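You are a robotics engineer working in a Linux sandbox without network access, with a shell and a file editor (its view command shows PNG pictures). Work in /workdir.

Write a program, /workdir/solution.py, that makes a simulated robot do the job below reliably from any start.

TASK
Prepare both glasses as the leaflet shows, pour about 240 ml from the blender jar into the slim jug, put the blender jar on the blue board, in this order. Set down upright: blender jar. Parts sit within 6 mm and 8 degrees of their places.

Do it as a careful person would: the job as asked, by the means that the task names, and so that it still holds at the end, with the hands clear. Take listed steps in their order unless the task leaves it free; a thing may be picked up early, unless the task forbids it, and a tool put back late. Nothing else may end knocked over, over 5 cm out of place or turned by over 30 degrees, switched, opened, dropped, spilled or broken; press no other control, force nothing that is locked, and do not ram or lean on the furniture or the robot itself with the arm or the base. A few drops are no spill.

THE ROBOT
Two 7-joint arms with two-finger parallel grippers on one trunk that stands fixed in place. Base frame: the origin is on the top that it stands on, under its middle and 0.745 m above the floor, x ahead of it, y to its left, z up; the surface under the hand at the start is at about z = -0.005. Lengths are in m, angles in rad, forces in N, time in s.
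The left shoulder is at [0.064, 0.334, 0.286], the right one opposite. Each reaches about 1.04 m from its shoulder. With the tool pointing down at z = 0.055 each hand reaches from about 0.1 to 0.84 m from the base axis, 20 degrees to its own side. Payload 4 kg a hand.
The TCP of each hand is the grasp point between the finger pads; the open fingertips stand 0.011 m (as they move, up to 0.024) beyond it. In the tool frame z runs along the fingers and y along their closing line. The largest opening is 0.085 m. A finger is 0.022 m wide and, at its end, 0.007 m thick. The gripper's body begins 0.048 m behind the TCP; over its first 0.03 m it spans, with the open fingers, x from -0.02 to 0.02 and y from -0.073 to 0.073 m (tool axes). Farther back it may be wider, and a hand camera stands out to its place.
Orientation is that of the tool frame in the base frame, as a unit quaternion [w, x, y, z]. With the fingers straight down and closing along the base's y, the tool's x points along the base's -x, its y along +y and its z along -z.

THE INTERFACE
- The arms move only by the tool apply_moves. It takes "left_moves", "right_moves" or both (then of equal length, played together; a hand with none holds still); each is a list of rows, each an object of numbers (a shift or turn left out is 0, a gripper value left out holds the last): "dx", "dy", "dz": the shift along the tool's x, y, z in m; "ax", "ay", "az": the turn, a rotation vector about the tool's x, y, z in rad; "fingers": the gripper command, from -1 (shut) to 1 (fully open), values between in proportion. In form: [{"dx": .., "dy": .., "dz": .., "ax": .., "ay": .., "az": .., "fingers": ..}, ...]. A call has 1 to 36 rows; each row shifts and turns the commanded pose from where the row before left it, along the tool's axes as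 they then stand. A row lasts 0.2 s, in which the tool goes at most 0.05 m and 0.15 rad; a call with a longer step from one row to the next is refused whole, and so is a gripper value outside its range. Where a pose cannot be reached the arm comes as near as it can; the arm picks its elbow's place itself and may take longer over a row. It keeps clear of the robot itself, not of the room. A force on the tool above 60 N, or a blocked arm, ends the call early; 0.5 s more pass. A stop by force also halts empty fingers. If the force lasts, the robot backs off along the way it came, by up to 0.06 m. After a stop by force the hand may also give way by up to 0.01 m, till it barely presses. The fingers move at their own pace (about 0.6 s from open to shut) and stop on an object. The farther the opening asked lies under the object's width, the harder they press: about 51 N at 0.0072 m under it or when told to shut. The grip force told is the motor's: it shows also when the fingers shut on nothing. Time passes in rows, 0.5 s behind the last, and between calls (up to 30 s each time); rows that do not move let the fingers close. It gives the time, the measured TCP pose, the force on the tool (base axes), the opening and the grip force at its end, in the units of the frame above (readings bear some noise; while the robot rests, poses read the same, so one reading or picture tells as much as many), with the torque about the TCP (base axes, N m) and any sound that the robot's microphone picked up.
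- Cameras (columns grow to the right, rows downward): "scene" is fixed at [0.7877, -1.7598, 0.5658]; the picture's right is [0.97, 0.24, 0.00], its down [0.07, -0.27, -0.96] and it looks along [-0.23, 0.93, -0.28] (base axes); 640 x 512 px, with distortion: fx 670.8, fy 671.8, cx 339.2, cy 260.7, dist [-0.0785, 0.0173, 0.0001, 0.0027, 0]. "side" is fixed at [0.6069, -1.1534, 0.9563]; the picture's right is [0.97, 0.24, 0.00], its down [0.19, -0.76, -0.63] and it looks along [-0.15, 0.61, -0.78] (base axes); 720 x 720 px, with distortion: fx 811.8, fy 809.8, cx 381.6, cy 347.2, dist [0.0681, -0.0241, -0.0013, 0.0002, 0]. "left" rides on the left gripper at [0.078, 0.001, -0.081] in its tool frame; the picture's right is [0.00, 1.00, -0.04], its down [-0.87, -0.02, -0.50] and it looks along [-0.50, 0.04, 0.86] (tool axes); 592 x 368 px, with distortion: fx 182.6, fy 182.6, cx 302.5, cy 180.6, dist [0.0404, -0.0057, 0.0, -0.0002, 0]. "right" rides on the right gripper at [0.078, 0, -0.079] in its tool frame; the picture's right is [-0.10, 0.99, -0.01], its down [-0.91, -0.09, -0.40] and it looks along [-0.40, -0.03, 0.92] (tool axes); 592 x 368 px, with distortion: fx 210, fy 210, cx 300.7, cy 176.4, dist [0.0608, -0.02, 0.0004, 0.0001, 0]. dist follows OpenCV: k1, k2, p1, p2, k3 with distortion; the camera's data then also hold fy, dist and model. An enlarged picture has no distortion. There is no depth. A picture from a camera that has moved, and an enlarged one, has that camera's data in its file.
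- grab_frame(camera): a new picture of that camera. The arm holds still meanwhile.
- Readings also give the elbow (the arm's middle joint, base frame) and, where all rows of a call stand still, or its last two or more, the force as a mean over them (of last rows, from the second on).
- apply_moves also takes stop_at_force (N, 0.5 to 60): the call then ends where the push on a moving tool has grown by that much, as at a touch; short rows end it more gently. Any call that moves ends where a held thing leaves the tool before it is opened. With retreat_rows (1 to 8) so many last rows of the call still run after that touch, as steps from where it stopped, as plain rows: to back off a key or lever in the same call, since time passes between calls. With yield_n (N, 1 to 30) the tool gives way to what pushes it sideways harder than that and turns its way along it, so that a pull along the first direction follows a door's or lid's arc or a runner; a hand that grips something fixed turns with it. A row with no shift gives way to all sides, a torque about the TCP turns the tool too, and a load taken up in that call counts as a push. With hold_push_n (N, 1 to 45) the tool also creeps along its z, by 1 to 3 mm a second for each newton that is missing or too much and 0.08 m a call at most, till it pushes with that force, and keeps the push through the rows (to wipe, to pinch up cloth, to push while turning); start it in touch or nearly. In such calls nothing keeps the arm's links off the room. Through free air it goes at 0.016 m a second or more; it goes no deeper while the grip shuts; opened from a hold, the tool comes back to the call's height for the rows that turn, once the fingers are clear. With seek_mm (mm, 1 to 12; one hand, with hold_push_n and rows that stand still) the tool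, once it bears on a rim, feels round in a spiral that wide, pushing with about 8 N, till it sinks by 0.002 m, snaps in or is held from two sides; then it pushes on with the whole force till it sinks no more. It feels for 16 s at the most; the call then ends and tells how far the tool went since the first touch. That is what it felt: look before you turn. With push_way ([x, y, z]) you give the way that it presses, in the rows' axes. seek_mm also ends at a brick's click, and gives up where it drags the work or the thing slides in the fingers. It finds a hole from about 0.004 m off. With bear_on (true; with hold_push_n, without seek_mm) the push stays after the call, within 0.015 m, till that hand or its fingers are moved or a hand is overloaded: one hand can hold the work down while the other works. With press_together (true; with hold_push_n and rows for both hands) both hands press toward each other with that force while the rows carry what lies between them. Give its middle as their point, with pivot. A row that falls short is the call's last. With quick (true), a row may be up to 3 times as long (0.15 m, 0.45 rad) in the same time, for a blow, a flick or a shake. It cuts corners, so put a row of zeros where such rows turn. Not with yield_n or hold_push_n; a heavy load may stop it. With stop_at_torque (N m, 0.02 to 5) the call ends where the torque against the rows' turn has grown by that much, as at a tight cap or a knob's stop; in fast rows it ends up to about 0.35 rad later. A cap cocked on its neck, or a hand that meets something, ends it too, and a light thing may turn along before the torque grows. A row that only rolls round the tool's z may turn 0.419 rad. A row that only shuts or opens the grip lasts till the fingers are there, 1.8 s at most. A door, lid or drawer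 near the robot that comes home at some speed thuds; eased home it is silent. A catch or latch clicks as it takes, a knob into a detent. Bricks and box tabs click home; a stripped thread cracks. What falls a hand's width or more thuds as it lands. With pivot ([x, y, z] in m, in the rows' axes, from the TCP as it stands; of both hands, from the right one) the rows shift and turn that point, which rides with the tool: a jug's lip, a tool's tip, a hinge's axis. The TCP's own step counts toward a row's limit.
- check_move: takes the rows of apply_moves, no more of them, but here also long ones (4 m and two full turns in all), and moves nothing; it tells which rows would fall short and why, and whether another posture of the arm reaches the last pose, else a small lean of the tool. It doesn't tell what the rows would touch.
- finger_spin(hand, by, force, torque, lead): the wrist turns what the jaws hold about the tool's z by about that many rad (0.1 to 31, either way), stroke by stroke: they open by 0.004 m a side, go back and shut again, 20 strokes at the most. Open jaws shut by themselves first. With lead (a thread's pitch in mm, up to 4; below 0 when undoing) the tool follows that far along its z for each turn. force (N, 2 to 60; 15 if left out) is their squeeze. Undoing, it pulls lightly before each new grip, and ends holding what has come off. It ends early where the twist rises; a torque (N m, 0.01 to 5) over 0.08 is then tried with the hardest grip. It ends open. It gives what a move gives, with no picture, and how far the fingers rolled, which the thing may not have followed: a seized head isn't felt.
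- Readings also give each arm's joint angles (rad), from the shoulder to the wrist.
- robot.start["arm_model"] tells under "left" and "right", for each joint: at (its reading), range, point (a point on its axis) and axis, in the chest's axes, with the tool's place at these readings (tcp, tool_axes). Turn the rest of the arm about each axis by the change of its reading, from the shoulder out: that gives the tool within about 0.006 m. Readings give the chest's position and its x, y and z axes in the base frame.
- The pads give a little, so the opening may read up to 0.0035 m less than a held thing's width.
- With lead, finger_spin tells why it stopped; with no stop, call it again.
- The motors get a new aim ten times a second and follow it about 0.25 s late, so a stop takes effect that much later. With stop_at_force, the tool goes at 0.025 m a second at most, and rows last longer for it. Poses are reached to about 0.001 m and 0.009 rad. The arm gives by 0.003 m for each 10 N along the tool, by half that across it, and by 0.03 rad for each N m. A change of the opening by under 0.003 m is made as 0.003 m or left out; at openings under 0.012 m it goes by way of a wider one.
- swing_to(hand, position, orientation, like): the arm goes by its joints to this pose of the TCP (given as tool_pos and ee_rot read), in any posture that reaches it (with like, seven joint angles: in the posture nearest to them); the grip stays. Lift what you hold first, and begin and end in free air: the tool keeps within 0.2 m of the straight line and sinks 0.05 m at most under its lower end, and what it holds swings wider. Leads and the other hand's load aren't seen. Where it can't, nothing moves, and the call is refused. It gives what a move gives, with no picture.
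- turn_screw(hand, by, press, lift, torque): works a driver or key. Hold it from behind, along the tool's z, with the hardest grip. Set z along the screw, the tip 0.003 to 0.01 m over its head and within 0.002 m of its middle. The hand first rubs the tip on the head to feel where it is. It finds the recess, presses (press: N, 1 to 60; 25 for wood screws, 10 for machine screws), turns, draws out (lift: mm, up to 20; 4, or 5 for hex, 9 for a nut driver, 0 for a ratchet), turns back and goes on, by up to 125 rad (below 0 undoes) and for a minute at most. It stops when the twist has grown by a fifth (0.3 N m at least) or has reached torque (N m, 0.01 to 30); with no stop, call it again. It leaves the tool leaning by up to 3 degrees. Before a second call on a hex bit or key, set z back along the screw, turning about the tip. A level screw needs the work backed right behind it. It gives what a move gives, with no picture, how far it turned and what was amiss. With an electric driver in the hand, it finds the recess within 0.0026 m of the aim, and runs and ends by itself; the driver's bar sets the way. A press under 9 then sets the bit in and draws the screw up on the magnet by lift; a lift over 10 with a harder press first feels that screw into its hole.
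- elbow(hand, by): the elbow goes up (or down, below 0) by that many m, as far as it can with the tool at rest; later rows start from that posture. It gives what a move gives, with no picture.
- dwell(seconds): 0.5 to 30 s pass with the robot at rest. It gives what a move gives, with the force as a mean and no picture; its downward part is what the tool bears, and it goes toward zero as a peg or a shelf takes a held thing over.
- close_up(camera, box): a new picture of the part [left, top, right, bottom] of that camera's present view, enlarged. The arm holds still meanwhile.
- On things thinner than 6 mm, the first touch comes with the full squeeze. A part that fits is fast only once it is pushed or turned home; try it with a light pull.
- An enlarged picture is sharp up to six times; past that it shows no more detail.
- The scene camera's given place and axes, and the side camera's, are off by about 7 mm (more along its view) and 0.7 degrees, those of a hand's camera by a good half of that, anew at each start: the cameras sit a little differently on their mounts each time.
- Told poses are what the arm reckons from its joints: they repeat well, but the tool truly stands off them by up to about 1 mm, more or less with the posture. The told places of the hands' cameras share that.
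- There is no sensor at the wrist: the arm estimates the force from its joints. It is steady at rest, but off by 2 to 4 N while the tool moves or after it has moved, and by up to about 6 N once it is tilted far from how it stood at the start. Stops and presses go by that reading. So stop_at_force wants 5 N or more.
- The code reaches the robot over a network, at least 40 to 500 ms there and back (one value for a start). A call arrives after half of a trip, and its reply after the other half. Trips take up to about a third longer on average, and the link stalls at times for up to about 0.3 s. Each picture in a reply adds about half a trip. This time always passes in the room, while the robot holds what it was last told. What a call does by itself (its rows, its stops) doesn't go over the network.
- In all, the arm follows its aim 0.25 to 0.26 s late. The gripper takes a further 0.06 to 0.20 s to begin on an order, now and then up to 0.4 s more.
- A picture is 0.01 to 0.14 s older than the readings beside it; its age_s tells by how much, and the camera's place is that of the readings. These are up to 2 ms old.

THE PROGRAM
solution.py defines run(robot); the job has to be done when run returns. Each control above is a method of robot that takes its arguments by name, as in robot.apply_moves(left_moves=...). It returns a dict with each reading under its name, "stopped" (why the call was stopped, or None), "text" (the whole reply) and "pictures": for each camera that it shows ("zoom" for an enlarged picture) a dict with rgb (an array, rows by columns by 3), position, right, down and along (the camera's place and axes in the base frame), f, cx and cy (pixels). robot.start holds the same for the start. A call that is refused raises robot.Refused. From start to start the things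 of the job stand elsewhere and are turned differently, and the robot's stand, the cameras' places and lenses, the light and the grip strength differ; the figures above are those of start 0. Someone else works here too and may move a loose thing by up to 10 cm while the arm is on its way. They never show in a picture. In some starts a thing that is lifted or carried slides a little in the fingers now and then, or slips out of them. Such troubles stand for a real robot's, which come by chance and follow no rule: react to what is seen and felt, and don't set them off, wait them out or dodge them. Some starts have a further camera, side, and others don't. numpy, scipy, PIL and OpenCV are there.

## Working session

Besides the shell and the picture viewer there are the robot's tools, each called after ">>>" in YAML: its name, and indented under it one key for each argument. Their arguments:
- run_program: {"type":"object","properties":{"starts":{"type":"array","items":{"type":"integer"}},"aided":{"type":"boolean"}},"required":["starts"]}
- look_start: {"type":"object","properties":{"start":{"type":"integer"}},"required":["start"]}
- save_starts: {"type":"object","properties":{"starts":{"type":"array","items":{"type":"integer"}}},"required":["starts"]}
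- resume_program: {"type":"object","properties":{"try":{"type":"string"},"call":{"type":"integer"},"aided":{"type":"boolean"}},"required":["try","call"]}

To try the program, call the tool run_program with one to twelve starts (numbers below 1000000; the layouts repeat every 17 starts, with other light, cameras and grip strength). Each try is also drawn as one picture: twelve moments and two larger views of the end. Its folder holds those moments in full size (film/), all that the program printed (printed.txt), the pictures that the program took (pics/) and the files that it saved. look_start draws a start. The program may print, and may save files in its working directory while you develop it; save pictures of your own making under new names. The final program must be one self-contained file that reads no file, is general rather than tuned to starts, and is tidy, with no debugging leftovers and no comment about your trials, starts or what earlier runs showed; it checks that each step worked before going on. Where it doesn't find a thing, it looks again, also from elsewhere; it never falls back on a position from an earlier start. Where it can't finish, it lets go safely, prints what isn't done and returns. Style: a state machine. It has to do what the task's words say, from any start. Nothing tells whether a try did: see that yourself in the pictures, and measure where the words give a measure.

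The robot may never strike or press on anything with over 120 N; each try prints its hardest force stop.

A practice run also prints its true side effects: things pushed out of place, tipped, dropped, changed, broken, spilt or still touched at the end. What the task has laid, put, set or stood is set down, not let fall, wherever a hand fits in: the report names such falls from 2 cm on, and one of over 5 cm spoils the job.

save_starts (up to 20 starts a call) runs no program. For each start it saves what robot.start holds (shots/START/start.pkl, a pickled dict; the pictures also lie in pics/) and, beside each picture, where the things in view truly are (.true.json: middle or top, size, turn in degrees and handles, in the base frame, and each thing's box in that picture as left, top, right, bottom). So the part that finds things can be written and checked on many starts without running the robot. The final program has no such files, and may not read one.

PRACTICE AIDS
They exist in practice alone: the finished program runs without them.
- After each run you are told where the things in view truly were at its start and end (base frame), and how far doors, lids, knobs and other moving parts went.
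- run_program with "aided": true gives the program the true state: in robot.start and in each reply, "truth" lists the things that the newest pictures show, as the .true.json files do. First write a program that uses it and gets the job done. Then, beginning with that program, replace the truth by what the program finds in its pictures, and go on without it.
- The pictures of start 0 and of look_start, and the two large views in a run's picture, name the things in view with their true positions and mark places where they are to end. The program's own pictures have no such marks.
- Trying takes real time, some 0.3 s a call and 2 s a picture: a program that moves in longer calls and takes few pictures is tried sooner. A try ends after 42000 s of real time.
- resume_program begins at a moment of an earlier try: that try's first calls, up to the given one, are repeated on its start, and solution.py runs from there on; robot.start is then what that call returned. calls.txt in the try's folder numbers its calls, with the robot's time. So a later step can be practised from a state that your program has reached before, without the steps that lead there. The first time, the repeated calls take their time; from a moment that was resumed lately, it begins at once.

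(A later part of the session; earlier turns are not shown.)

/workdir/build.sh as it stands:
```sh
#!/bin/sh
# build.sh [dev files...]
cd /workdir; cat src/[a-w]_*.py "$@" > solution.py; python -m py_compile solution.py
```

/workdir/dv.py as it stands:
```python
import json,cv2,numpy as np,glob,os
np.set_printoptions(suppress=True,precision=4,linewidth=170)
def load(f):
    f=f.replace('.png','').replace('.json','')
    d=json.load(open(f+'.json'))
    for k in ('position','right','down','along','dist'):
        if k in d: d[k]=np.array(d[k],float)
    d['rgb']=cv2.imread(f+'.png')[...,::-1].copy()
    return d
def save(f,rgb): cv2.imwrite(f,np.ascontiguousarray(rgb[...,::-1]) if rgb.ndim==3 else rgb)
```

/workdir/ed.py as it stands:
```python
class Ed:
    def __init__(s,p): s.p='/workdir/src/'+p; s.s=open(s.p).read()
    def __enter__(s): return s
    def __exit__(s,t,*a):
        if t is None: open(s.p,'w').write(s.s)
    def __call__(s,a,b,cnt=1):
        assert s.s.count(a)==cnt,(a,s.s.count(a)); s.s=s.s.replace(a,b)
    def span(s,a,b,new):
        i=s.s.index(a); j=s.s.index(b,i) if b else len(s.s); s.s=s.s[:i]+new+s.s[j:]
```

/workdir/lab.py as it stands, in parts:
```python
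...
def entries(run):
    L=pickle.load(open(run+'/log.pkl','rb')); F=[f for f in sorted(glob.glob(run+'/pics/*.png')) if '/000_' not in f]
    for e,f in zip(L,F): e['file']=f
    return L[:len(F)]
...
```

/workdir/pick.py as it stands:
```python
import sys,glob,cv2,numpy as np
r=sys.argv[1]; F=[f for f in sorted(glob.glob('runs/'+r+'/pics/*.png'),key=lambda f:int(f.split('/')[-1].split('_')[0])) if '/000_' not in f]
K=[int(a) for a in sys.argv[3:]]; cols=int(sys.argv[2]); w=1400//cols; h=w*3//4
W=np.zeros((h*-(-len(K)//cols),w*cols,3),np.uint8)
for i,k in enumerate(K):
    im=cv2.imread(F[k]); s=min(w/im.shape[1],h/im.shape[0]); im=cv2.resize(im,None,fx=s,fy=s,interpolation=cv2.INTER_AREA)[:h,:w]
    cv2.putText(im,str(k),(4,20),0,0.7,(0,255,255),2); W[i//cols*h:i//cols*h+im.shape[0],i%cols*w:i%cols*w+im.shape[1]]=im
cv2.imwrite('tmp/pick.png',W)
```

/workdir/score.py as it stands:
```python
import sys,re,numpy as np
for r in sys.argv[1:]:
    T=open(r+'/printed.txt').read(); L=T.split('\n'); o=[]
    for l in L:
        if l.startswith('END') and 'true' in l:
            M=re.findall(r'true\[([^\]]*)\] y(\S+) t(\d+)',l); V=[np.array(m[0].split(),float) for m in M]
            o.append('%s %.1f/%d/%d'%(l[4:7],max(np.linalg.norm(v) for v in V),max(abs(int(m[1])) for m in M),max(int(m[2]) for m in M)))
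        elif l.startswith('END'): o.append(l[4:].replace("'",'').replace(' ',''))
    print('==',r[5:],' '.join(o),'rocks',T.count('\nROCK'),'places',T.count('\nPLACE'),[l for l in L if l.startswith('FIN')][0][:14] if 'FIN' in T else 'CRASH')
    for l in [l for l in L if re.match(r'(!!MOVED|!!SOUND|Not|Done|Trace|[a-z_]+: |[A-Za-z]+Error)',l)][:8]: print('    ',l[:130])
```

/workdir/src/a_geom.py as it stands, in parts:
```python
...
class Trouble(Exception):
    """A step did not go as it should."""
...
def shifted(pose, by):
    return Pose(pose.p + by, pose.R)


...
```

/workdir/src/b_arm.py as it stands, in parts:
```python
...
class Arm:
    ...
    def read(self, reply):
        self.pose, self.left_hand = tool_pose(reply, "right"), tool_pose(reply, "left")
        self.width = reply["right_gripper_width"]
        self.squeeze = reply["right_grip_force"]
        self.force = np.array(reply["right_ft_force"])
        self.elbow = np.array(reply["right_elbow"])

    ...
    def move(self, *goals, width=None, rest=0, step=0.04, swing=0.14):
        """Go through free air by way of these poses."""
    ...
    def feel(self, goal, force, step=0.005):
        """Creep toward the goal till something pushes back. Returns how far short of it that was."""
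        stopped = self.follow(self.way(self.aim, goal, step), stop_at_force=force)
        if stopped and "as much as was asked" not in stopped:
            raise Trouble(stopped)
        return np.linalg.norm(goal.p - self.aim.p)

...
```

```bash
cd /workdir && cat > /tmp/e5.py <<'EOF'
from ed import Ed
with Ed('i_job.py') as e:
    e('''        arm.move(shifted(tool, -0.012 * inward), step=0.004)
''','''        if arm.feel(shifted(tool, -0.012 * inward), 8, 0.002) > 0.003:
            raise Trouble("the finger does not get under the fallen lime wheel")
''')
with Ed('x_spy.py') as e:
    e("'fetch','place',","'fetch','shift_fallen','scoop','place',")
    e("; print(' '*2600)","; print(' '*3000)")
EOF
PYTHONPATH=. python /tmp/e5.py && ./build.sh src/x_spy.py && awk 'length>120' src/[a-w]_*.py
```

```text
(no output)
```

>>> run_program:
  starts: [204,205,206,207,208,209,210,211]
  aided: true

```text
start 204: the program ran to its end; ended at 1031 s after 426 calls; force stops 0; side effects: none; picture: runs/041_start204/film.png
truly, at the start (base frame, m): teak glass stand middle [0.495, -0.567, 0.015], turned -46.0 degrees; steel glass saucer middle [0.329, -0.613, 0.016], turned 149.0 degrees; juice glass middle [0.404, -0.371, 0.046], turned -48.0 degrees; big ice cube middle [0.431, -0.733, 0.026], turned 97.0 degrees; lime wheel middle [0.266, -0.385, 0.043], turned -136.0 degrees; steel glass saucer middle [0.242, -0.499, 0.016], turned 26.0 degrees; juice glass middle [0.576, -0.788, 0.046], turned -6.0 degrees; big ice cube middle [0.502, -0.741, 0.026], turned 24.0 degrees; lime wheel middle [0.312, -0.34, 0.043], turned -136.0 degrees; blender jar middle [0.702, -0.659, 0.064], turned 172.0 degrees; slim jug middle [0.622, -0.522, 0.075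], turned 143.0 degrees; blue board middle [0.481, -0.581, 0.001], turned -46.0 degrees; basket middle [0.441, 0.072, 0.01], turned 134.0 degrees; napkin middle [0.29, -0.076, 0.01], its own corners [[0.307, -0.128, -0.004], [0.215, -0.087, 0.018], [0.233, -0.087, 0.009], [0.383, -0.077, -0.004]], 29% lying open; juice leaflet middle [0.642, -0.266, 0.128], turned -38.0 degrees
truly, at the end (base frame, m): teak glass stand middle [0.495, -0.567, 0.015], turned -46.0 degrees; steel glass saucer middle [0.538, -0.611, 0.028], turned 120.0 degrees; juice glass middle [0.451, -0.521, 0.062], turned -93.0 degrees; big ice cube middle [0.452, -0.522, 0.042], turned -46.0 degrees; lime wheel middle [0.443, -0.487, 0.097], turned 104.0 degrees; steel glass saucer middle [0.452, -0.522, 0.028], turned -3.0 degrees; juice glass middle [0.537, -0.611, 0.062], turned 69.0 degrees; big ice cube middle [0.535, -0.611, 0.042], turned -45.0 degrees; lime wheel middle [0.252, -0.296, 0.005], turned -21.0 degrees; blender jar middle [0.702, -0.659, 0.064], turned 172.0 degrees; slim jug middle [0.622, -0.522, 0.075], turned 143.0 degrees; blue board middle [0.481, -0.581, 0.001], turned -46.0 degrees; oval ice dish middle [0.467, -0.735, 0.013], turned -5.0 degrees; small steel cup middle [0.289, -0.363, 0.027], turned -46.0 degrees; juice leaflet middle [0.642, -0.266, 0.128], turned -38.0 degrees; coffee filter leaflet middle [0.235, 0.408, 0.128], turned -46.0 degrees
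truly, parts that move: yellow sweet box right front ear turns from 90 (shut) to 0 (open) degrees: -0 at the start, -0 to -0 on the way, -0 at the end; yellow sweet box inner wall turns from 90 (shut) to 0 (open) degrees: 0 at the start, 0 to 0 on the way, 0 at the end

start 205: the program ran to its end; ended at 646 s after 256 calls; force stops 0; side effects: none; picture: runs/041_start205/film.png
truly, at the start (base frame, m): teak glass stand middle [0.483, -0.57, 0.01], turned -54.0 degrees; steel glass saucer middle [0.313, -0.577, 0.011], turned 139.0 degrees; juice glass middle [0.387, -0.373, 0.041], turned -11.0 degrees; big ice cube middle [0.445, -0.728, 0.021], turned 89.0 degrees; lime wheel middle [0.248, -0.37, 0.038], turned -138.0 degrees; steel glass saucer middle [0.212, -0.485, 0.011], turned 163.0 degrees; juice glass middle [0.579, -0.767, 0.041], turned 159.0 degrees; big ice cube middle [0.389, -0.723, 0.021], turned -156.0 degrees; lime wheel middle [0.292, -0.331, 0.038], turned -138.0 degrees; blender jar middle [0.685, -0.66, 0.059], turned 82.0 degrees; slim jug middle [0.59, -0.529, 0.07], turned 148.0 degrees; blue board middle [0.452, -0.577, -0.004], turned -48.0 degrees; basket middle [0.443, 0.07, 0.005], turned 131.0 degrees; napkin middle [0.284, -0.069, 0.005], its own corners [[0.299, -0.122, -0.009], [0.209, -0.076, 0.013], [0.227, -0.078, 0.004], [0.377, -0.075, -0.009]], 29% lying open; small steel cup middle [0.27, -0.35, 0.022], turned -48.0 degrees
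truly, at the end (base frame, m): teak glass stand middle [0.483, -0.57, 0.01], turned -54.0 degrees; steel glass saucer middle [0.52, -0.62, 0.023], turned 102.0 degrees; juice glass middle [0.446, -0.518, 0.057], turned -37.0 degrees; big ice cube middle [0.523, -0.622, 0.037], turned -54.0 degrees; lime wheel middle [0.443, -0.484, 0.092], turned 96.0 degrees; steel glass saucer middle [0.447, -0.519, 0.023], turned 142.0 degrees; juice glass middle [0.521, -0.619, 0.057], turned -148.0 degrees; big ice cube middle [0.447, -0.519, 0.037], turned -55.0 degrees; lime wheel middle [0.553, -0.634, 0.092], turned 156.0 degrees; blender jar middle [0.624, -0.688, 0.059], turned -140.0 degrees; slim jug middle [0.59, -0.529, 0.07], turned 148.0 degrees; blue board middle [0.453, -0.577, -0.004], turned -48.0 degrees; oval ice dish middle [0.417, -0.73, 0.008], turned -175.0 degrees; small steel cup middle [0.27, -0.35, 0.022], turned -48.0 degrees; juice leaflet middle [0.691, -0.344, 0.123], turned -47.0 degrees; napkin middle [0.284, -0.069, 0.005], its own corners [[0.299, -0.122, -0.009], [0.209, -0.076, 0.013], [0.227, -0.078, 0.004], [0.377, -0.075, -0.009]], 29% lying open
truly, parts that move: yellow sweet box right front ear turns from 90 (shut) to 0 (open) degrees: -0 at the start, -0 to -0 on the way, -0 at the end

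start 206: the program ran to its end; ended at 541 s after 203 calls; force stops 0; side effects: none; picture: runs/041_start206/film.png
truly, at the start (base frame, m): teak glass stand middle [0.484, -0.552, 0.013], turned -54.0 degrees; steel glass saucer middle [0.332, -0.58, 0.014], turned 10.0 degrees; juice glass middle [0.374, -0.384, 0.044], turned -137.0 degrees; big ice cube middle [0.403, -0.742, 0.024], turned 143.0 degrees; lime wheel middle [0.246, -0.365, 0.038], turned -136.0 degrees; steel glass saucer middle [0.213, -0.488, 0.014], turned -117.0 degrees; juice glass middle [0.57, -0.729, 0.044], turned 63.0 degrees; big ice cube middle [0.416, -0.691, 0.024], turned -22.0 degrees; lime wheel middle [0.291, -0.322, 0.038], turned -136.0 degrees; blender jar middle [0.705, -0.637, 0.062], turned -149.0 degrees; slim jug middle [0.595, -0.493, 0.073], turned 178.0 degrees; blue board middle [0.461, -0.561, -0.001], turned -46.0 degrees; small steel cup middle [0.269, -0.344, 0.024], turned -46.0 degrees; basket middle [0.431, 0.071, 0.008], turned 134.0 degrees
truly, at the end (base frame, m): teak glass stand middle [0.484, -0.553, 0.013], turned -54.0 degrees; steel glass saucer middle [0.52, -0.602, 0.026], turned 18.0 degrees; juice glass middle [0.447, -0.5, 0.06], turned -160.0 degrees; big ice cube middle [0.52, -0.604, 0.04], turned -54.0 degrees; lime wheel middle [0.443, -0.465, 0.095], turned 97.0 degrees; steel glass saucer middle [0.447, -0.503, 0.026], turned -155.0 degrees; juice glass middle [0.52, -0.603, 0.06], turned 71.0 degrees; big ice cube middle [0.45, -0.501, 0.04], turned -53.0 degrees; lime wheel middle [0.552, -0.617, 0.095], turned 157.0 degrees; blender jar middle [0.635, -0.667, 0.062], turned -139.0 degrees; slim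 jug middle [0.595, -0.493, 0.073], turned 178.0 degrees; blue board middle [0.461, -0.561, -0.001], turned -46.0 degrees; oval ice dish middle [0.406, -0.714, 0.011], turned 86.0 degrees; small steel cup middle [0.269, -0.344, 0.024], turned -46.0 degrees; juice leaflet middle [0.685, -0.309, 0.126], turned -37.0 degrees; coffee filter leaflet middle [0.227, 0.408, 0.126], turned -46.0 degrees
truly, parts that move: yellow sweet box right front ear turns from 90 (shut) to 0 (open) degrees: -0 at the start, -0 to -0 on the way, -0 at the end; yellow sweet box inner wall turns from 90 (shut) to 0 (open) degrees: 0 at the start, 0 to 0 on the way, 0 at the end

start 207: the program ran to its end; ended at 707 s after 309 calls; force stops 0; side effects: none; picture: runs/041_start207/film.png
truly, at the start (base frame, m): teak glass stand middle [0.468, -0.56, 0.012], turned -47.0 degrees; steel glass saucer middle [0.298, -0.598, 0.013], turned -128.0 degrees; juice glass middle [0.376, -0.407, 0.044], turned -34.0 degrees; big ice cube middle [0.381, -0.746, 0.023], turned -157.0 degrees; lime wheel middle [0.245, -0.372, 0.04], turned -137.0 degrees; steel glass saucer middle [0.231, -0.475, 0.013], turned 38.0 degrees; juice glass middle [0.559, -0.75, 0.044], turned -48.0 degrees; big ice cube middle [0.423, -0.712, 0.023], turned -170.0 degrees; lime wheel middle [0.287, -0.333, 0.04], turned -137.0 degrees; blender jar middle [0.676, -0.655, 0.061], turned -174.0 degrees; slim jug middle [0.588, -0.512, 0.072], turned -172.0 degrees; blue board middle [0.454, -0.574, -0.002], turned -47.0 degrees
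truly, at the end (base frame, m): teak glass stand middle [0.468, -0.56, 0.012], turned -47.0 degrees; steel glass saucer middle [0.512, -0.604, 0.025], turned -160.0 degrees; juice glass middle [0.425, -0.512, 0.06], turned -40.0 degrees; big ice cube middle [0.427, -0.512, 0.039], turned -44.0 degrees; lime wheel middle [0.419, -0.477, 0.094], turned 103.0 degrees; steel glass saucer middle [0.426, -0.515, 0.025], turned 39.0 degrees; juice glass middle [0.51, -0.605, 0.06], turned -6.0 degrees; big ice cube middle [0.51, -0.607, 0.039], turned -48.0 degrees; lime wheel middle [0.542, -0.618, 0.094], turned 163.0 degrees; blender jar middle [0.644, -0.662, 0.061], turned -140.0 degrees; slim jug middle [0.588, -0.512, 0.072], turned -172.0 degrees; blue board middle [0.454, -0.574, -0.002], turned -47.0 degrees; oval ice dish middle [0.412, -0.731, 0.01], turned 19.0 degrees; small steel cup middle [0.266, -0.352, 0.024], turned -47.0 degrees; juice leaflet middle [0.617, -0.267, 0.125], turned -43.0 degrees
truly, parts that move: yellow sweet box right front ear turns from 90 (shut) to 0 (open) degrees: -0 at the start, -0 to -0 on the way, -0 at the end; yellow sweet box inner wall turns from 90 (shut) to 0 (open) degrees: 0 at the start, 0 to 0 on the way, 0 at the end

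start 208: the program ran to its end; ended at 608 s after 240 calls; force stops 0; side effects: none; picture: runs/041_start208/film.png
truly, at the start (base frame, m): teak glass stand middle [0.469, -0.564, 0.012], turned -42.0 degrees; steel glass saucer middle [0.333, -0.619, 0.013], turned 90.0 degrees; juice glass middle [0.402, -0.364, 0.044], turned -57.0 degrees; big ice cube middle [0.416, -0.686, 0.023], turned 43.0 degrees; lime wheel middle [0.26, -0.383, 0.04], turned -137.0 degrees; steel glass saucer middle [0.229, -0.497, 0.013], turned 139.0 degrees; juice glass middle [0.59, -0.753, 0.044], turned 157.0 degrees; big ice cube middle [0.436, -0.739, 0.023], turned -156.0 degrees; lime wheel middle [0.307, -0.34, 0.04], turned -137.0 degrees; blender jar middle [0.705, -0.664, 0.061], turned 88.0 degrees; slim jug middle [0.617, -0.534, 0.072], turned 136.0 degrees; blue board middle [0.469, -0.585, -0.002], turned -47.0 degrees; basket middle [0.459, 0.036, 0.007], turned 133.0 degrees; napkin middle [0.304, -0.108, 0.007], its own corners [[0.321, -0.161, -0.007], [0.229, -0.118, 0.016], [0.248, -0.119, 0.006], [0.398, -0.111, -0.007]], 29% lying open
truly, at the end (base frame, m): teak glass stand middle [0.469, -0.564, 0.012], turned -42.0 degrees; steel glass saucer middle [0.516, -0.606, 0.025], turned 111.0 degrees; juice glass middle [0.421, -0.523, 0.06], turned -66.0 degrees; big ice cube middle [0.423, -0.525, 0.039], turned -43.0 degrees; lime wheel middle [0.411, -0.49, 0.094], turned 108.0 degrees; steel glass saucer middle [0.423, -0.523, 0.025], turned 130.0 degrees; juice glass middle [0.517, -0.605, 0.06], turned -139.0 degrees; big ice cube middle [0.515, -0.605, 0.039], turned -45.0 degrees; lime wheel middle [0.55, -0.612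, 0.094], turned -12.0 degrees; blender jar middle [0.624, -0.677, 0.061], turned -140.0 degrees; slim jug middle [0.617, -0.534, 0.072], turned 136.0 degrees; blue board middle [0.469, -0.585, -0.002], turned -47.0 degrees; oval ice dish middle [0.429, -0.712, 0.01], turned -76.0 degrees; small steel cup middle [0.283, -0.361, 0.024], turned -47.0 degrees; juice leaflet middle [0.703, -0.366, 0.125], turned -43.0 degrees; coffee filter leaflet middle [0.26, 0.376, 0.125], turned -47.0 degrees
truly, parts that move: yellow sweet box right front ear turns from 90 (shut) to 0 (open) degrees: -0 at the start, -0 to -0 on the way, -0 at the end; yellow sweet box inner wall turns from 90 (shut) to 0 (open) degrees: 0 at the start, 0 to 0 on the way, 0 at the end

start 209: the program ran to its end; ended at 633 s after 259 calls; force stops 0; side effects: none; picture: runs/041_start209/film.png
truly, at the start (base frame, m): teak glass stand middle [0.465, -0.546, 0.014], turned -48.0 degrees; steel glass saucer middle [0.294, -0.595, 0.015], turned -19.0 degrees; juice glass middle [0.381, -0.36, 0.046], turned 39.0 degrees; big ice cube middle [0.39, -0.742, 0.025], turned -125.0 degrees; lime wheel middle [0.245, -0.355, 0.041], turned -138.0 degrees; steel glass saucer middle [0.234, -0.466, 0.015], turned 167.0 degrees; juice glass middle [0.562, -0.763, 0.046], turned -142.0 degrees; big ice cube middle [0.43, -0.692, 0.025], turned -27.0 degrees; lime wheel middle [0.286, -0.317, 0.041], turned -138.0 degrees; blender jar middle [0.681, -0.66, 0.063], turned -118.0 degrees; slim jug middle [0.594, -0.513, 0.074], turned -179.0 degrees; blue board middle [0.451, -0.56, 0.0], turned -48.0 degrees; basket middle [0.44, 0.071, 0.009], turned 132.0 degrees
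truly, at the end (base frame, m): teak glass stand middle [0.466, -0.547, 0.014], turned -48.0 degrees; steel glass saucer middle [0.507, -0.594, 0.027], turned -49.0 degrees; juice glass middle [0.425, -0.503, 0.061], turned 10.0 degrees; big ice cube middle [0.506, -0.594, 0.041], turned -48.0 degrees; lime wheel middle [0.417, -0.469, 0.096], turned 102.0 degrees; steel glass saucer middle [0.425, -0.502, 0.027], turned 122.0 degrees; juice glass middle [0.507, -0.595, 0.062], turned -96.0 degrees; big ice cube middle [0.424, -0.502, 0.041], turned -49.0 degrees; lime wheel middle [0.54, -0.606, 0.096], turned 162.0 degrees; blender jar middle [0.64, -0.656, 0.063], turned -139.0 degrees; slim jug middle [0.594, -0.513, 0.074], turned -179.0 degrees; blue board middle [0.451, -0.56, 0.0], turned -48.0 degrees; oval ice dish middle [0.411, -0.723, 0.012], turned 60.0 degrees; small steel cup middle [0.266, -0.336, 0.026], turned -47.0 degrees; juice leaflet middle [0.669, -0.331, 0.127], turned -46.0 degrees; coffee filter leaflet middle [0.245, 0.414, 0.127], turned -48.0 degrees
truly, parts that move: yellow sweet box right front ear turns from 90 (shut) to 0 (open) degrees: -0 at the start, -0 to -0 on the way, -0 at the end; yellow sweet box inner wall turns from 90 (shut) to 0 (open) degrees: 0 at the start, 0 to 0 on the way, 0 at the end

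start 210: the program ran to its end; ended at 659 s after 260 calls; force stops 0; side effects: none; picture: runs/041_start210/film.png
truly, at the start (base frame, m): teak glass stand middle [0.481, -0.506, 0.011], turned -52.0 degrees; steel glass saucer middle [0.359, -0.56, 0.012], turned 96.0 degrees; juice glass middle [0.386, -0.352, 0.042], turned -92.0 degrees; big ice cube middle [0.415, -0.699, 0.022], turned -8.0 degrees; lime wheel middle [0.259, -0.337, 0.039], turned -137.0 degrees; steel glass saucer middle [0.259, -0.455, 0.012], turned 96.0 degrees; juice glass middle [0.587, -0.722, 0.042], turned -46.0 degrees; big ice cube middle [0.467, -0.681, 0.022], turned 71.0 degrees; lime wheel middle [0.302, -0.296, 0.039], turned -137.0 degrees; blender jar middle [0.699, -0.612, 0.059], turned 56.0 degrees; slim jug middle [0.598, -0.482, 0.071], turned -59.0 degrees; blue board middle [0.468, -0.537, -0.003], turned -47.0 degrees; napkin middle [0.288, -0.066, 0.006], its own corners [[0.306, -0.117, -0.009], [0.213, -0.078, 0.014], [0.232, -0.078, 0.005], [0.381, -0.065, -0.009]], 29% lying open; basket middle [0.437, 0.084, 0.006], turned 135.0 degrees; small steel cup middle [0.28, -0.316, 0.023], turned -47.0 degrees; juice leaflet middle [0.67, -0.265, 0.123], turned -38.0 degrees
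truly, at the end (base frame, m): teak glass stand middle [0.481, -0.507, 0.011], turned -52.0 degrees; steel glass saucer middle [0.518, -0.555, 0.024], turned 77.0 degrees; juice glass middle [0.442, -0.453, 0.058], turned -128.0 degrees; big ice cube middle [0.441, -0.453, 0.038], turned -53.0 degrees; lime wheel middle [0.438, -0.418, 0.093], turned 97.0 degrees; steel glass saucer middle [0.443, -0.456, 0.024], turned 90.0 degrees; juice glass middle [0.519, -0.557, 0.058], turned 8.0 degrees; big ice cube middle [0.519, -0.558, 0.038], turned -53.0 degrees; lime wheel middle [0.551, -0.569, 0.093], turned 157.0 degrees; blender jar middle [0.4, -0.302, 0.059], turned 100.0 degrees; slim jug middle [0.598, -0.482, 0.071], turned -59.0 degrees; blue board middle [0.468, -0.537, -0.003], turned -47.0 degrees; oval ice dish middle [0.442, -0.691, 0.009], turned 19.0 degrees; small steel cup middle [0.28, -0.317, 0.023], turned -47.0 degrees; juice leaflet middle [0.67, -0.265, 0.123], turned -38.0 degrees; napkin middle [0.288, -0.066, 0.006], its own corners [[0.306, -0.117, -0.009], [0.213, -0.078, 0.014], [0.232, -0.078, 0.005], [0.381, -0.065, -0.009]], 29% lying open
truly, parts that move: yellow sweet box right front ear turns from 90 (shut) to 0 (open) degrees: -0 at the start, -0 to -0 on the way, -0 at the end

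start 211: the program ran to its end; ended at 753 s after 317 calls; force stops 0; side effects: none; picture: runs/041_start211/film.png
truly, at the start (base frame, m): teak glass stand middle [0.552, -0.551, 0.015], turned -53.0 degrees; steel glass saucer middle [0.376, -0.58, 0.015], turned -125.0 degrees; juice glass middle [0.455, -0.348, 0.046], turned 89.0 degrees; big ice cube middle [0.525, -0.689, 0.026], turned -38.0 degrees; lime wheel middle [0.304, -0.37, 0.041], turned -134.0 degrees; steel glass saucer middle [0.278, -0.493, 0.015], turned -175.0 degrees; juice glass middle [0.638, -0.733, 0.046], turned 103.0 degrees; big ice cube middle [0.507, -0.742, 0.026], turned -174.0 degrees; lime wheel middle [0.343, -0.329, 0.041], turned -134.0 degrees; blender jar middle [0.773, -0.621, 0.063], turned -172.0 degrees; slim jug middle [0.647, -0.489, 0.074], turned 158.0 degrees; blue board middle [0.523, -0.561, 0.001], turned -44.0 degrees; basket middle [0.448, 0.078, 0.01], turned 136.0 degrees; small steel cup middle [0.324, -0.35, 0.026], turned -44.0 degrees; napkin middle [0.304, -0.076, 0.009], its own corners [[0.323, -0.128, -0.005], [0.229, -0.091, 0.018], [0.248, -0.09, 0.008], [0.397, -0.073, -0.005]], 29% lying open
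truly, at the end (base frame, m): teak glass stand middle [0.552, -0.551, 0.015], turned -53.0 degrees; steel glass saucer middle [0.59, -0.6, 0.027], turned -164.0 degrees; juice glass middle [0.516, -0.503, 0.062], turned 54.0 degrees; big ice cube middle [0.514, -0.502, 0.041], turned -48.0 degrees; lime wheel middle [0.512, -0.469, 0.097], turned -83.0 degrees; steel glass saucer middle [0.515, -0.503, 0.027], turned 161.0 degrees; juice glass middle [0.589, -0.6, 0.062], turned 169.0 degrees; big ice cube middle [0.588, -0.601, 0.041], turned -50.0 degrees; lime wheel middle [0.621, -0.613, 0.096], turned -18.0 degrees; blender jar middle [0.697, -0.689, 0.063], turned -160.0 degrees; slim jug middle [0.647, -0.489, 0.074], turned 158.0 degrees; blue board middle [0.523, -0.561, 0.001], turned -44.0 degrees; oval ice dish middle [0.51, -0.714, 0.013], turned -96.0 degrees; small steel cup middle [0.324, -0.35, 0.026], turned -44.0 degrees; juice leaflet middle [0.695, -0.263, 0.127], turned -51.0 degrees; coffee filter leaflet middle [0.227, 0.404, 0.127], turned -44.0 degrees
truly, parts that move: yellow sweet box right front ear turns from 90 (shut) to 0 (open) degrees: -0 at the start, -0 to -0 on the way, -0 at the end; yellow sweet box inner wall turns from 90 (shut) to 0 (open) degrees: 0 at the start, 0 to 0 on the way, 0 at the end
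```

```bash
cd /workdir && python score.py runs/041_*
```

```text
== 041_start204 sau 0.6/0/0 gla 1.8/0/0 ice 3.2/1/0 lim 186.0/60/0 [(jar,0,0.064),(jug,0,0.075)] rocks 0 places 8 FIN 426 1031.0
     !!MOVED 34 86.5 steel glass saucer [0.242, -0.499, 0.016] 26.0 -> [0.21, -0.463, 0.016] 26.0 0 hand [ 0.2407 -0.5828  0.0697]
     fetch: the saucer is not where it was
     !!MOVED 183 460.9 lime wheel [0.312, -0.341, 0.074] -136.0 -> [0.341, -0.321, 0.028] 178.0 96 hand [ 0.4329 -0.4671  0.2212]
     place: stopped in row 17 (right hand): the held thing left the tool; the commanded pose is now the measured one
     !!MOVED 184 461.9 lime wheel [0.341, -0.321, 0.028] 178.0 -> [0.252, -0.296, 0.005] -21.0 81 hand [ 0.4327 -0.4671  0.2216]
     fetch: no lime wheel is found
     fetch: no lime wheel is found
     fetch: no lime wheel is found
== 041_start205 sau 1.0/0/0 gla 2.0/0/0 ice 4.0/1/0 lim 1.7/0/0 [(jar,0,0.059),(jug,0,0.07)] rocks 2 places 8 FIN 256 646.0 
     Done; the jug holds about 246 ml.
== 041_start206 sau 1.2/0/0 gla 2.9/0/0 ice 3.1/1/0 lim 3.2/1/0 [(jug,0,0.073),(jar,0,0.062)] rocks 0 places 8 FIN 203 540.9 
     Done; the jug holds about 242 ml.
== 041_start207 sau 2.2/0/0 gla 2.8/0/0 ice 3.0/3/0 lim 3.8/0/0 [(jug,0,0.072),(jar,0,0.061)] rocks 4 places 9 FIN 309 706.6 
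     Done; the jug holds about 245 ml.
== 041_start208 sau 1.0/0/0 gla 2.0/0/0 ice 2.5/3/0 lim 1.4/0/0 [(jug,0,0.072),(jar,0,0.061)] rocks 1 places 8 FIN 240 607.6 
     Done; the jug holds about 240 ml.
== 041_start209 sau 1.2/0/0 gla 2.2/0/0 ice 1.7/1/0 lim 2.4/0/0 [(jug,0,0.074),(jar,0,0.063)] rocks 0 places 8 FIN 259 632.8 
     fetch: the saucer is not where it was
     Done; the jug holds about 240 ml.
== 041_start210 sau 2.2/0/0 gla 5.3/0/0 ice 5.5/1/0 lim 5.5/1/0 [(jar,0,0.059),(jug,0,0.071)] rocks 1 places 8 FIN 260 659.4 
     Done; the jug holds about 240 ml.
== 041_start211 sau 1.9/0/0 gla 2.1/0/0 ice 1.7/5/0 lim 2.8/5/0 [(jug,0,0.074),(jar,0,0.063)] rocks 3 places 8 FIN 317 753.4 
     Done; the jug holds about 245 ml.
```

```bash
cd /workdir && sed -n '/MOVED 184/,$p' runs/041_start204/printed.txt | cut -c1-130 | grep -v "survey" | head -24; echo; sed -n '/^FETCH.*glass0/,/^GAUGE/p' runs/041_start210/printed.txt | cut -c1-120 | grep -v "carry\|strain" | awk '/ROCK/{r=1} /lower/{r=0} !(r&&/fit ice/)' | head -90
```

```text
!!MOVED 184 461.9 lime wheel [0.341, -0.321, 0.028] 178.0 -> [0.252, -0.296, 0.005] -21.0 81 hand [ 0.4327 -0.4671  0.2216]
   207 fit glass 1.52 [-0.4 -0.5] 0 true[ 0.3  0.6 -0.2] y0 t0
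FETCH 207 t514 lime wheel1
   209 fit fallen lime wheel 0.27 [-0.1 -4.6] 16 true[ 28.6 243.6  87.3] y103 t0
   211 fit fallen lime wheel 0.53 [ 1.  -1.1] 87 true[ -8.  -72.3  -4.7] y118 t81
   213 fit lime wheel 0.31 [-6.5  1.5] 90 true[  8.2  18.6 -37.2] y-65 t81
   215 fit lime wheel 0.36 [20.3 -8.8] -31 true[-18.5   6.2  54.8] y0 t0
   217 fit lime wheel 0.00 [-20.6 -21.1] 8 true[89.4  7.8 54.8] y-38 t0
   237 fit lime wheel 0.31 [-8.  -3.4] -90 true[  8.6  19.  -37.2] y-65 t81
   239 fit lime wheel 0.69 [ 20.9 -10.9] -30 true[-6.7 -4.8 54.8] y-1 t0
   241 fit lime wheel 0.00 [-20.5 -21.1] 8 true[88.8 17.6 54.8] y-38 t0
   261 fit lime wheel 0.31 [-6.3  3. ] 89 true[  9.4  18.9 -37.2] y-65 t81
   263 fit lime wheel 0.31 [20.7 -8.5] -30 true[-20.2   6.3  54.8] y-0 t0
   265 fit lime wheel 0.00 [-20.5 -21.1] 8 true[91.2  7.2 54.8] y-38 t0
fetch: no lime wheel is found
RECOVER 265 t644 lime wheel1
   287 fit glass 1.53 [-0.3 -0.6] -0 true[ 0.3  0.4 -0.2] y0 t0
FETCH 287 t700 lime wheel1
   289 fit fallen lime wheel 0.51 [-17.5  -4.2] 64 true[-15.8 -71.7  -4.7] y112 t81
   291 fit fallen lime wheel 0.27 [ 0.2 -4.4] 39 true[121.  212.9  87.3] y80 t0
   293 fit lime wheel 0.31 [-7.8 -1.4] 89 true[  8.4  19.2 -37.2] y-65 t81
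   295 fit lime wheel 0.47 [ 19.7 -10.9] -29 true[-14.9  -5.   54.8] y-1 t0
   297 fit lime wheel 0.00 [-20.5 -21.1] 7 true[94.2 13.  54.8] y-38 t0
   317 fit lime wheel 0.29 [-6.4 -2.1] 90 true[  9.3  18.7 -37.2] y-65 t81

FETCH 61 t147 glass0
   63 fit glass 1.33 [-0.9  0.1] 0 true[ 0.2 -1.  -0.1] y-0 t0
   65 fit glass 0.81 [0.2 0.9] -0 true[ 0.   0.1 -0.1] y-0 t0
   67 grasp b-15 s0 f0 w 0.0724 86.3 F [-1.   0.6  0.5] true[-0.3 -0.  -0.1] y0 t0 j3 -0.1
PLACE 67 t159 glass0
   70 short 2.9
   70 lower b-15 s0 f0 w 0.0724 86.1 F [ 0.4 -0.2  1.1] true[-0.1  0.7  0. ] y0 t0 j3 0.1
   74 fit saucer 0.86 [1.8 0.4] 0 true[-0.5 -0.8  0.4] y0 t0
   74 fit glass 1.48 [-1.6  0.8] 0 true[ 0.9 -0.2 -0.1] y0 t0
   76 fit saucer 2.10 [ 1.  -0.5] 0 true[-0.3 -0.3  0.4] y0 t0
FETCH 76 t182 glass1
   80 fit glass 1.31 [1.  0.2] 0 true[ 0.2 -0.8 -0.1] y0 t0
   82 fit glass 0.95 [-0.  -0.3] 0 true[-0.7 -0.1 -0.1] y0 t0
   84 grasp b-15 s0 f0 w 0.0724 86.8 F [ 1.5 -0.2  3.6] true[-0.7  0.3 -0.3] y-0 t0 j3 -0.0
PLACE 84 t201 glass1
   87 short 3.4
   87 lower b-15 s0 f0 w 0.0724 86.5 F [ 0.  -0.4  0.8] true[-0.2  0.  -0.5] y-0 t0 j3 -0.2
   93 fit saucer 0.86 [1.9 1.1] 0 true[-1.2 -1.8  0.4] y0 t0
   93 fit glass 1.44 [ 0.  -1.8] 0 true[-0.4 -0.6 -0.1] y0 t0
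   97 fit glass 1.46 [0.1 1. ] 0 true[ 0.9 -0.1 -0.1] y0 t0
FETCH 97 t233 ice cube0
   99 fit ice cube 1.43 [ 2.6 -2.2] 38 true[-0.1 -1.   0.4] y1 t0
   101 fit ice cube 1.16 [-0.4 -1.3] -1 true[0.3 0.3 0.4] y1 t0
   103 grasp b-4 s0 f1 w 0.0332 86.2 F [-0.3 -0.4  1.5] true[ 0.2 -0.5  0.4] y0 t0 j3 -0.2
PLACE 103 t247 ice cube0
   106 lower b-4 s0 f1 w 0.0328 84.3 F [ 0.5 -0.5  1.1] true[-0.6 -0.6 -2. ] y0 t5 j3 -0.0
   111 fit glass 1.42 [-0.   0.8] 0 true[ 0.5 -0.6 -0.1] y0 t0
   111 fit ice cube 0.99 [-3.4 -2.8] -1 true[ 0.7 -0.3  0.4] y1 t0
ROCK 111 t267 ice cube0
   113 fit glass 1.41 [0.1 0.8] 0 true[ 0.4 -0.7 -0.1] y0 t0
   115 fit glass 0.98 [0.5 1.1] 0 true[ 0.3 -0.9 -0.1] y0 t0
   117 grasp b-20 s0 f0 w 0.072 85.3 F [-0.5 -2.   2.3] true[ 0.  -0.4 -0.1] y-0 t0 j3 -0.3
   129 short 2.9
   129 lower b-20 s0 f0 w 0.072 85.9 F [-0.1 -0.8  1. ] true[ 0.3 -0.2  0. ] y-0 t0 j3 -0.3
   133 fit glass 1.35 [-0.4  0.1] 0 true[ 0.3 -0.7 -0.1] y0 t0
   133 fit ice cube 0.96 [-0.6 -0.6] -1 true[ 0.9 -0.   0.4] y-0 t0
   137 fit glass 1.45 [ 2.  -0.6] 0 true[-0.5 -0.7 -0.1] y0 t0
FETCH 137 t311 ice cube1
   141 fit ice cube 1.34 [-3.5 -2. ] 118 true[-1.3  0.2  0.4] y-0 t0
   143 fit ice cube 1.00 [-0.7 -0.8] -2 true[-0.7  1.   0.4] y2 t0
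   145 grasp b-4 s0 f1 w 0.0332 77.9 F [ 1.4 -1.2 -0.1] true[-1.6  0.1  0.4] y-0 t0 j3 -0.6
PLACE 145 t333 ice cube1
   148 lower b-4 s0 f1 w 0.0332 76.9 F [ 1.1 -0.8  1.2] true[-1.  -0.3 -0.2] y0 t4 j3 -0.1
   155 fit glass 1.40 [ 1.9 -1.2] 0 true[-0.5 -0.1 -0.1] y0 t0
   155 fit ice cube 0.85 [ 0.8 -1.2] -1 true[-0.5  0.4  0.4] y1 t0
   159 fit glass 1.38 [-0.4  0.1] 0 true[ 0.3 -0.8 -0.1] y0 t0
FETCH 159 t370 lime wheel0
   161 fit lime wheel 1.47 [ 6.  -0.8] 90 true[-0.1 -0.5  0.9] y-0 t0
   163 fit lime wheel 1.14 [ 4.1 -1. ] -1 true[-4.   1.4  0.9] y1 t0
   165 grasp b-30 s0 f0 w 0.006 80.0 F [-0.2 -0.4  0.2] true[ 0.7 -0.1  0.6] y-0 t1 j3 -0.1
PLACE 165 t384 lime wheel0
   169 slot_in b-30 s0 f0 w 0.006 87.1 F [ 0.1 -0.9  0.4] true[1.2 0.2 0.5] y-1 t0 j3 0.3
   175 fit glass 1.26 [-3.   1.6] 0 true[ 0.5 -0.4 -0.1] y0 t0
   175 fit lime wheel 1.61 [ 0.3 -0.8] -1 true[-0.7  0.2 -0.1] y-0 t0
   177 fit glass 1.37 [ 2.  -1.1] 0 true[-0.5 -0.3 -0.1] y0 t0
FETCH 177 t416 lime wheel1
   179 fit lime wheel 1.47 [ 6.2 -0. ] 89 true[ 0.5 -0.2  0.9] y1 t0
   181 fit lime wheel 1.52 [-1.5 -1. ] -2 true[-1.  -1.2  0.9] y3 t0
   183 grasp b-15 s0 f0 w 0.006 86.5 F [ 0.8 -1.   0.5] true[1.8 0.  1. ] y-0 t0 j3 -0.0
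PLACE 183 t433 lime wheel1
   187 slot_in b-15 s0 f0 w 0.006 86.6 F [-0.4 -0.4  0.8] true[1.5 0.3 0.7] y-0 t0 j3 0.3
   191 fit glass 1.28 [ 2.8 -0.8] 0 true[ 0.1 -0.3 -0.1] y0 t0
   191 fit lime wheel 1.71 [0.1 1. ] 0 true[-1.  -0.2 -0.1] y-1 t0
   195 fit glass 1.24 [-2.9  1.7] 0 true[ 0.4 -0.5 -0.1] y0 t0
   195 fit lime wheel 1.61 [ 0.3 -0.8] -1 true[-0.7  0.4 -0.1] y0 t0
   197 fit glass 1.26 [ 2.8 -0.9] 0 true[ 0.  -0.3 -0.1] y0 t0
   197 fit lime wheel 1.66 [0.2 1.3] 1 true[-1.2 -0.4 -0.1] y-1 t0
   199 fit glass 1.28 [-3.   1.6] 0 true[ 0.4 -0.4 -0.1] y0 t0
   199 fit ice cube 0.88 [-0.5 -0.6] -1 true[ 0.3 -0.6  0.4] y0 t0
   201 fit glass 1.26 [ 2.8 -1.2] 0 true[ 0.1  0.  -0.1] y0 t0
   201 fit ice cube 0.84 [ 0.8 -1.1] -1 true[0.  0.5 0.4] y-0 t0
GAUGE 201 t482 
```

```bash
cd /workdir && cat > t36.py <<'EOF'
import re,glob,numpy as np
np.set_printoptions(suppress=True,precision=1,floatmode='fixed')
vec=lambda s:np.array(s.split(),float)
for r in sorted(glob.glob('runs/02[4-7]_start*')+glob.glob('runs/04[1-9]_*')):
    L=open(r+'/printed.txt').read().split('\n')
    for i,l in enumerate(L):
        m=re.match(r'PLACE .* lime wheel(\d)',l)
        if not m: continue
        a=np.radians((150,30)[int(m[1])]); R=np.array([[np.cos(a),np.sin(a)],[-np.sin(a),np.cos(a)]])
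        def g(ls,k='fit glass'):
            x=next((x for x in ls if k in x),None)
            if x is None: return None
            v=re.findall(r'\[([^\]]*)\]',x); return vec(v[0]),vec(v[1])[:2]
        b,c=g(L[i::-1]),g(L[i:]); s=next((x for x in L[i:i+12] if 'slot_in' in x),None)
        if not s or not c: continue
        ca=next(x for x in L[i:] if 'carry' in x)
        print(r[5:].replace('start',''),m[1],s.split()[2],'moved r,t seen',R@(c[0]-b[0]),'true',R@(c[0]+c[1]-b[0]-b[1]),'fit err',R@b[1],'in hand',vec(re.findall(r'\[([^\]]*)\]',ca)[1]),'F',vec(re.findall(r'\[([^\]]*)\]',s)[0]),sum('short' in x for x in L[i:L.index(s)]))
EOF
python t36.py
```

```text
024_15 0 b-30 moved r,t seen [1.8 0.5] true [1.1 0.6] fit err [-0.1  1.0] in hand [1.8 0.8 2.1] F [-0.5 -2.7  0.0] 2
024_15 1 b10 moved r,t seen [-0.5 -0.1] true [-1.0 -0.3] fit err [-0.0 -1.0] in hand [-2.8  1.0 -0.4] F [ 1.9 -0.2  2.4] 1
024_15 1 b0 moved r,t seen [0.5 0.3] true [1.0 0.3] fit err [-0.5 -1.2] in hand [-0.2  1.0  1.0] F [ 1.0 -0.7  1.4] 0
024_6 0 b-30 moved r,t seen [1.8 0.3] true [ 2.0 -0.2] fit err [1.3 0.7] in hand [1.2 0.1 1.9] F [-2.6  0.2 -0.4] 0
024_6 1 b-15 moved r,t seen [-1.5 -0.0] true [-0.9 -0.4] fit err [-0.7  1.6] in hand [ 1.9 -0.2  1.2] F [-1.2  1.8 -2.0] 0
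026_10 0 b-30 moved r,t seen [ 0.3 -0.2] true [-0.1  0.1] fit err [-0.3 -0.2] in hand [-1.1 -0.1  0.4] F [-1.2 -1.7  1.4] 0
026_10 1 b-20 moved r,t seen [-1.3 -0.1] true [-1.1 -0.2] fit err [ 0.0 -0.4] in hand [-0.5  0.4 -1.0] F [0.8 0.5 3.0] 0
026_16 0 b-30 moved r,t seen [1.6 1.2] true [1.4 1.6] fit err [ 0.4 -0.6] in hand [ 1.5  0.1 -0.6] F [ 0.5 -1.4  2.6] 0
026_16 0 b-10 moved r,t seen [-0.7  0.0] true [0.1 0.1] fit err [ 0.2 -0.1] in hand [0.6 0.5 0.3] F [-0.6 -1.1  3.8] 0
026_16 1 b15 moved r,t seen [0.3 0.1] true [0.1 0.0] fit err [0.8 0.6] in hand [ 0.6 -0.3  0.6] F [-0.4 -1.0  2.1] 0
026_23 0 b-30 moved r,t seen [ 1.7 -0.7] true [ 2.0 -0.1] fit err [0.4 0.0] in hand [1.8 0.1 0.4] F [-0.3 -0.3  2.4] 2
026_23 1 b-15 moved r,t seen [-1.5 -0.2] true [-1.2  0.5] fit err [-0.8  0.4] in hand [2.6 0.6 0.8] F [-1.4 -0.2  0.3] 0
026_26 0 b-30 moved r,t seen [ 2.1 -0.1] true [ 1.0 -0.3] fit err [-0.4 -0.6] in hand [-0.9  0.3 -7.9] F [ 0.1 -0.5  0.9] 1
026_26 1 b-25 moved r,t seen [1.2 0.0] true [ 1.2 -0.7] fit err [ 0.2 -0.6] in hand [ 0.5  0.5 -3.5] F [ 0.7 -0.7  1.5] 0
027_10 0 b-30 moved r,t seen [ 2.7 -0.3] true [2.2 0.4] fit err [-0.4 -0.6] in hand [ 1.5 -0.3  0.2] F [-1.5 -0.1  2.1] 2
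027_10 1 b-20 moved r,t seen [0.1 0.3] true [-0.1 -0.1] fit err [0.1 0.3] in hand [-0.1  0.3  0.1] F [ 0.7 -2.1  0.7] 0
027_12 0 b-30 moved r,t seen [ 1.0 -0.5] true [ 2.0 -0.2] fit err [-0.5  0.1] in hand [0.4 0.0 1.5] F [0.1 1.0 0.8] 2
027_12 1 b-15 moved r,t seen [0.5 0.1] true [0.9 0.4] fit err [0.4 0.0] in hand [ 1.9  0.2 -0.9] F [1.3 2.3 3.0] 3
027_23 0 b-30 moved r,t seen [-2.3 -0.3] true [-2.0 -0.7] fit err [0.4 0.5] in hand [ 2.8 -0.5  1.9] F [-0.7  1.3  1.8] 0
027_23 1 b-10 moved r,t seen [ 0.5 -0.3] true [0.9 0.4] fit err [-0.4  0.2] in hand [ 1.2 -0.2  0.9] F [-1.0 -0.6  4.7] 0
027_26 0 b-30 moved r,t seen [2.5 0.3] true [2.1 0.6] fit err [-0.0 -0.4] in hand [0.0 0.4 0.3] F [0.0 0.0 0.7] 0
027_26 1 b10 moved r,t seen [-1.8  0.1] true [-1.9 -0.7] fit err [0.5 0.2] in hand [0.2 0.1 0.2] F [2.8 1.0 4.2] 0
027_7 0 b-25 moved r,t seen [-0.4  0.1] true [ 0.1 -0.0] fit err [-1.4 -0.7] in hand [2.0 0.2 1.7] F [ 0.3 -0.9  2.9] 0
027_7 1 b10 moved r,t seen [-0.0  0.1] true [0.0 0.1] fit err [-0.0 -0.8] in hand [ 0.2  0.5 -0.1] F [-0.1  0.4  1.0] 1
027_8 0 b-30 moved r,t seen [2.6 0.3] true [ 1.9 -0.2] fit err [1.3 1.2] in hand [5.4 1.0 5.8] F [-0.5 -0.4  0.1] 2
027_8 1 b-15 moved r,t seen [2.0 0.0] true [ 2.3 -0.0] fit err [-1.2  0.9] in hand [ 0.0 -1.0  3.8] F [-0.1  0.6  1.2] 0
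041_204 0 b-30 moved r,t seen [ 1.3 -0.2] true [ 1.0 -0.3] fit err [0.8 0.6] in hand [0.4 0.0 0.6] F [ 0.0 -0.6  2.9] 0
041_205 0 b-30 moved r,t seen [ 0.9 -0.2] true [0.1 0.0] fit err [1.4 0.2] in hand [0.3 0.1 0.5] F [0.0 0.0 0.5] 0
041_205 1 b-15 moved r,t seen [1.3 0.1] true [1.0 0.5] fit err [0.2 0.8] in hand [-0.4 -0.6  0.1] F [-1.6  0.3  0.7] 0
041_206 0 b-30 moved r,t seen [ 0.8 -1.5] true [ 3.0 -0.2] fit err [-0.8  0.2] in hand [ 1.2  0.4 -2.8] F [0.2 0.1 0.9] 1
041_206 1 b-15 moved r,t seen [0.7 0.2] true [0.8 0.4] fit err [-0.2  0.2] in hand [ 0.9 -0.3 -2.7] F [-0.1 -0.7  2.3] 1
041_207 0 b-30 moved r,t seen [1.5 0.3] true [2.1 0.5] fit err [-0.1  1.4] in hand [ 0.2  0.4 -0.1] F [-2.7  1.4  1.8] 0
041_207 1 b-15 moved r,t seen [2.4 0.1] true [ 3.2 -0.1] fit err [-1.6 -0.2] in hand [ 0.5  0.4 -0.4] F [-0.9 -1.4  2.5] 0
041_207 1 b0 moved r,t seen [-0.9  3.0] true [-1.3  2.8] fit err [-0.9 -0.2] in hand [1.8 1.0 0.4] F [-0.3 -1.2  1.5] 0
041_208 0 b-30 moved r,t seen [1.5 0.3] true [ 1.9 -0.6] fit err [-0.2  1.2] in hand [0.8 0.6 0.7] F [-0.6  0.7  0.3] 0
041_208 1 b-20 moved r,t seen [1.5 0.6] true [1.0 0.2] fit err [0.7 0.0] in hand [-0.7 -0.3 -4.8] F [-1.1 -0.1  0.6] 2
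041_209 0 b-30 moved r,t seen [-0.5 -0.4] true [-1.0  0.2] fit err [ 0.8 -0.2] in hand [ 0.2 -0.4 -1.2] F [-3.1 -0.7  1.8] 0
041_209 1 b-15 moved r,t seen [ 0.8 -0.1] true [1.0 0.3] fit err [-0.2  0.8] in hand [ 0.0 -0.9 -1.2] F [-0.3 -0.5  1.1] 0
041_210 0 b-30 moved r,t seen [3.0 0.0] true [ 3.0 -0.4] fit err [-0.7  0.5] in hand [0.6 0.6 0.1] F [ 0.1 -0.9  0.4] 0
041_210 1 b-15 moved r,t seen [ 0.8 -0.1] true [ 1.4 -0.4] fit err [-0.6 -0.0] in hand [1.0 0.2 0.6] F [-0.4 -0.4  0.8] 0
041_211 0 b-25 moved r,t seen [-1.2 -0.3] true [-1.0 -0.8] fit err [0.3 0.3] in hand [ 1.2  0.6 -1.1] F [ 1.0 -1.0  2.8] 0
041_211 1 b10 moved r,t seen [1.7 0.1] true [ 1.3 -0.5] fit err [-0.4  0.7] in hand [-0.9  0.3 -1.6] F [-0.8 -1.3  3.2] 0
```

```bash
cd /workdir && python - <<'EOF'
from lab import *
import os
L=entries('runs/041_start204')
K=[i for i,e in enumerate(L) if e['n'] in (211,213)]+[i for i,e in enumerate(L) if 184<e['n']<205][:2]
print([t for t in L[-1]['truth'] if 'lime' in t['name']])
os.system('python pick.py 041_start204 4 '+' '.join(map(str,K)))
EOF
sed -n '/FETCH.*lime wheel1/,/RECOVER/p' runs/041_start204/printed.txt | head -12 | cut -c1-170
```

```text
[{'name': 'lime wheel', 'centre': [0.443, -0.487, 0.097], 'size': [0.044, 0.006, 0.044], 'yaw': 104.0, 'tilt': 0, 'foot_top_z': [0.074, 0.12]}, {'name': 'lime wheel', 'centre': [0.252, -0.296, 0.005], 'size': [0.044, 0.006, 0.044], 'yaw': -21.0, 'tilt': 81, 'foot_top_z': [-0.007, 0.017]}]
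FETCH 174 t434 lime wheel1
   176 fit lime wheel 1.68 [1.3 3.9] -90 true[0.7 1.1 0.8] y-0 t0
   176 strain 0.91
   179 fit lime wheel 1.44 [1.5 1.5] 0 true[-0.8 -0.4  0.8] y-1 t0
   181 grasp b10 s0 f0 w 0.006 90.0 F [-0.3  1.1  0.2] true[ 0.2 -0.5  1.2] y-0 t1 j3 -0.0
PLACE 181 t455 lime wheel1
!!MOVED 183 460.9 lime wheel [0.312, -0.341, 0.074] -136.0 -> [0.341, -0.321, 0.028] 178.0 96 hand [ 0.4329 -0.4671  0.2212]
!!STOP 183 460.9 stopped in row 17 (right hand): the held thing left the tool; the commanded pose is now the measured one
place: stopped in row 17 (right hand): the held thing left the tool; the commanded pose is now the measured one
RECOVER 183 t461 lime wheel1
FETCH 207 t514 lime wheel1
   209 fit fallen lime wheel 0.27 [-0.1 -4.6] 16 true[ 28.6 243.6  87.3] y103 t0
```

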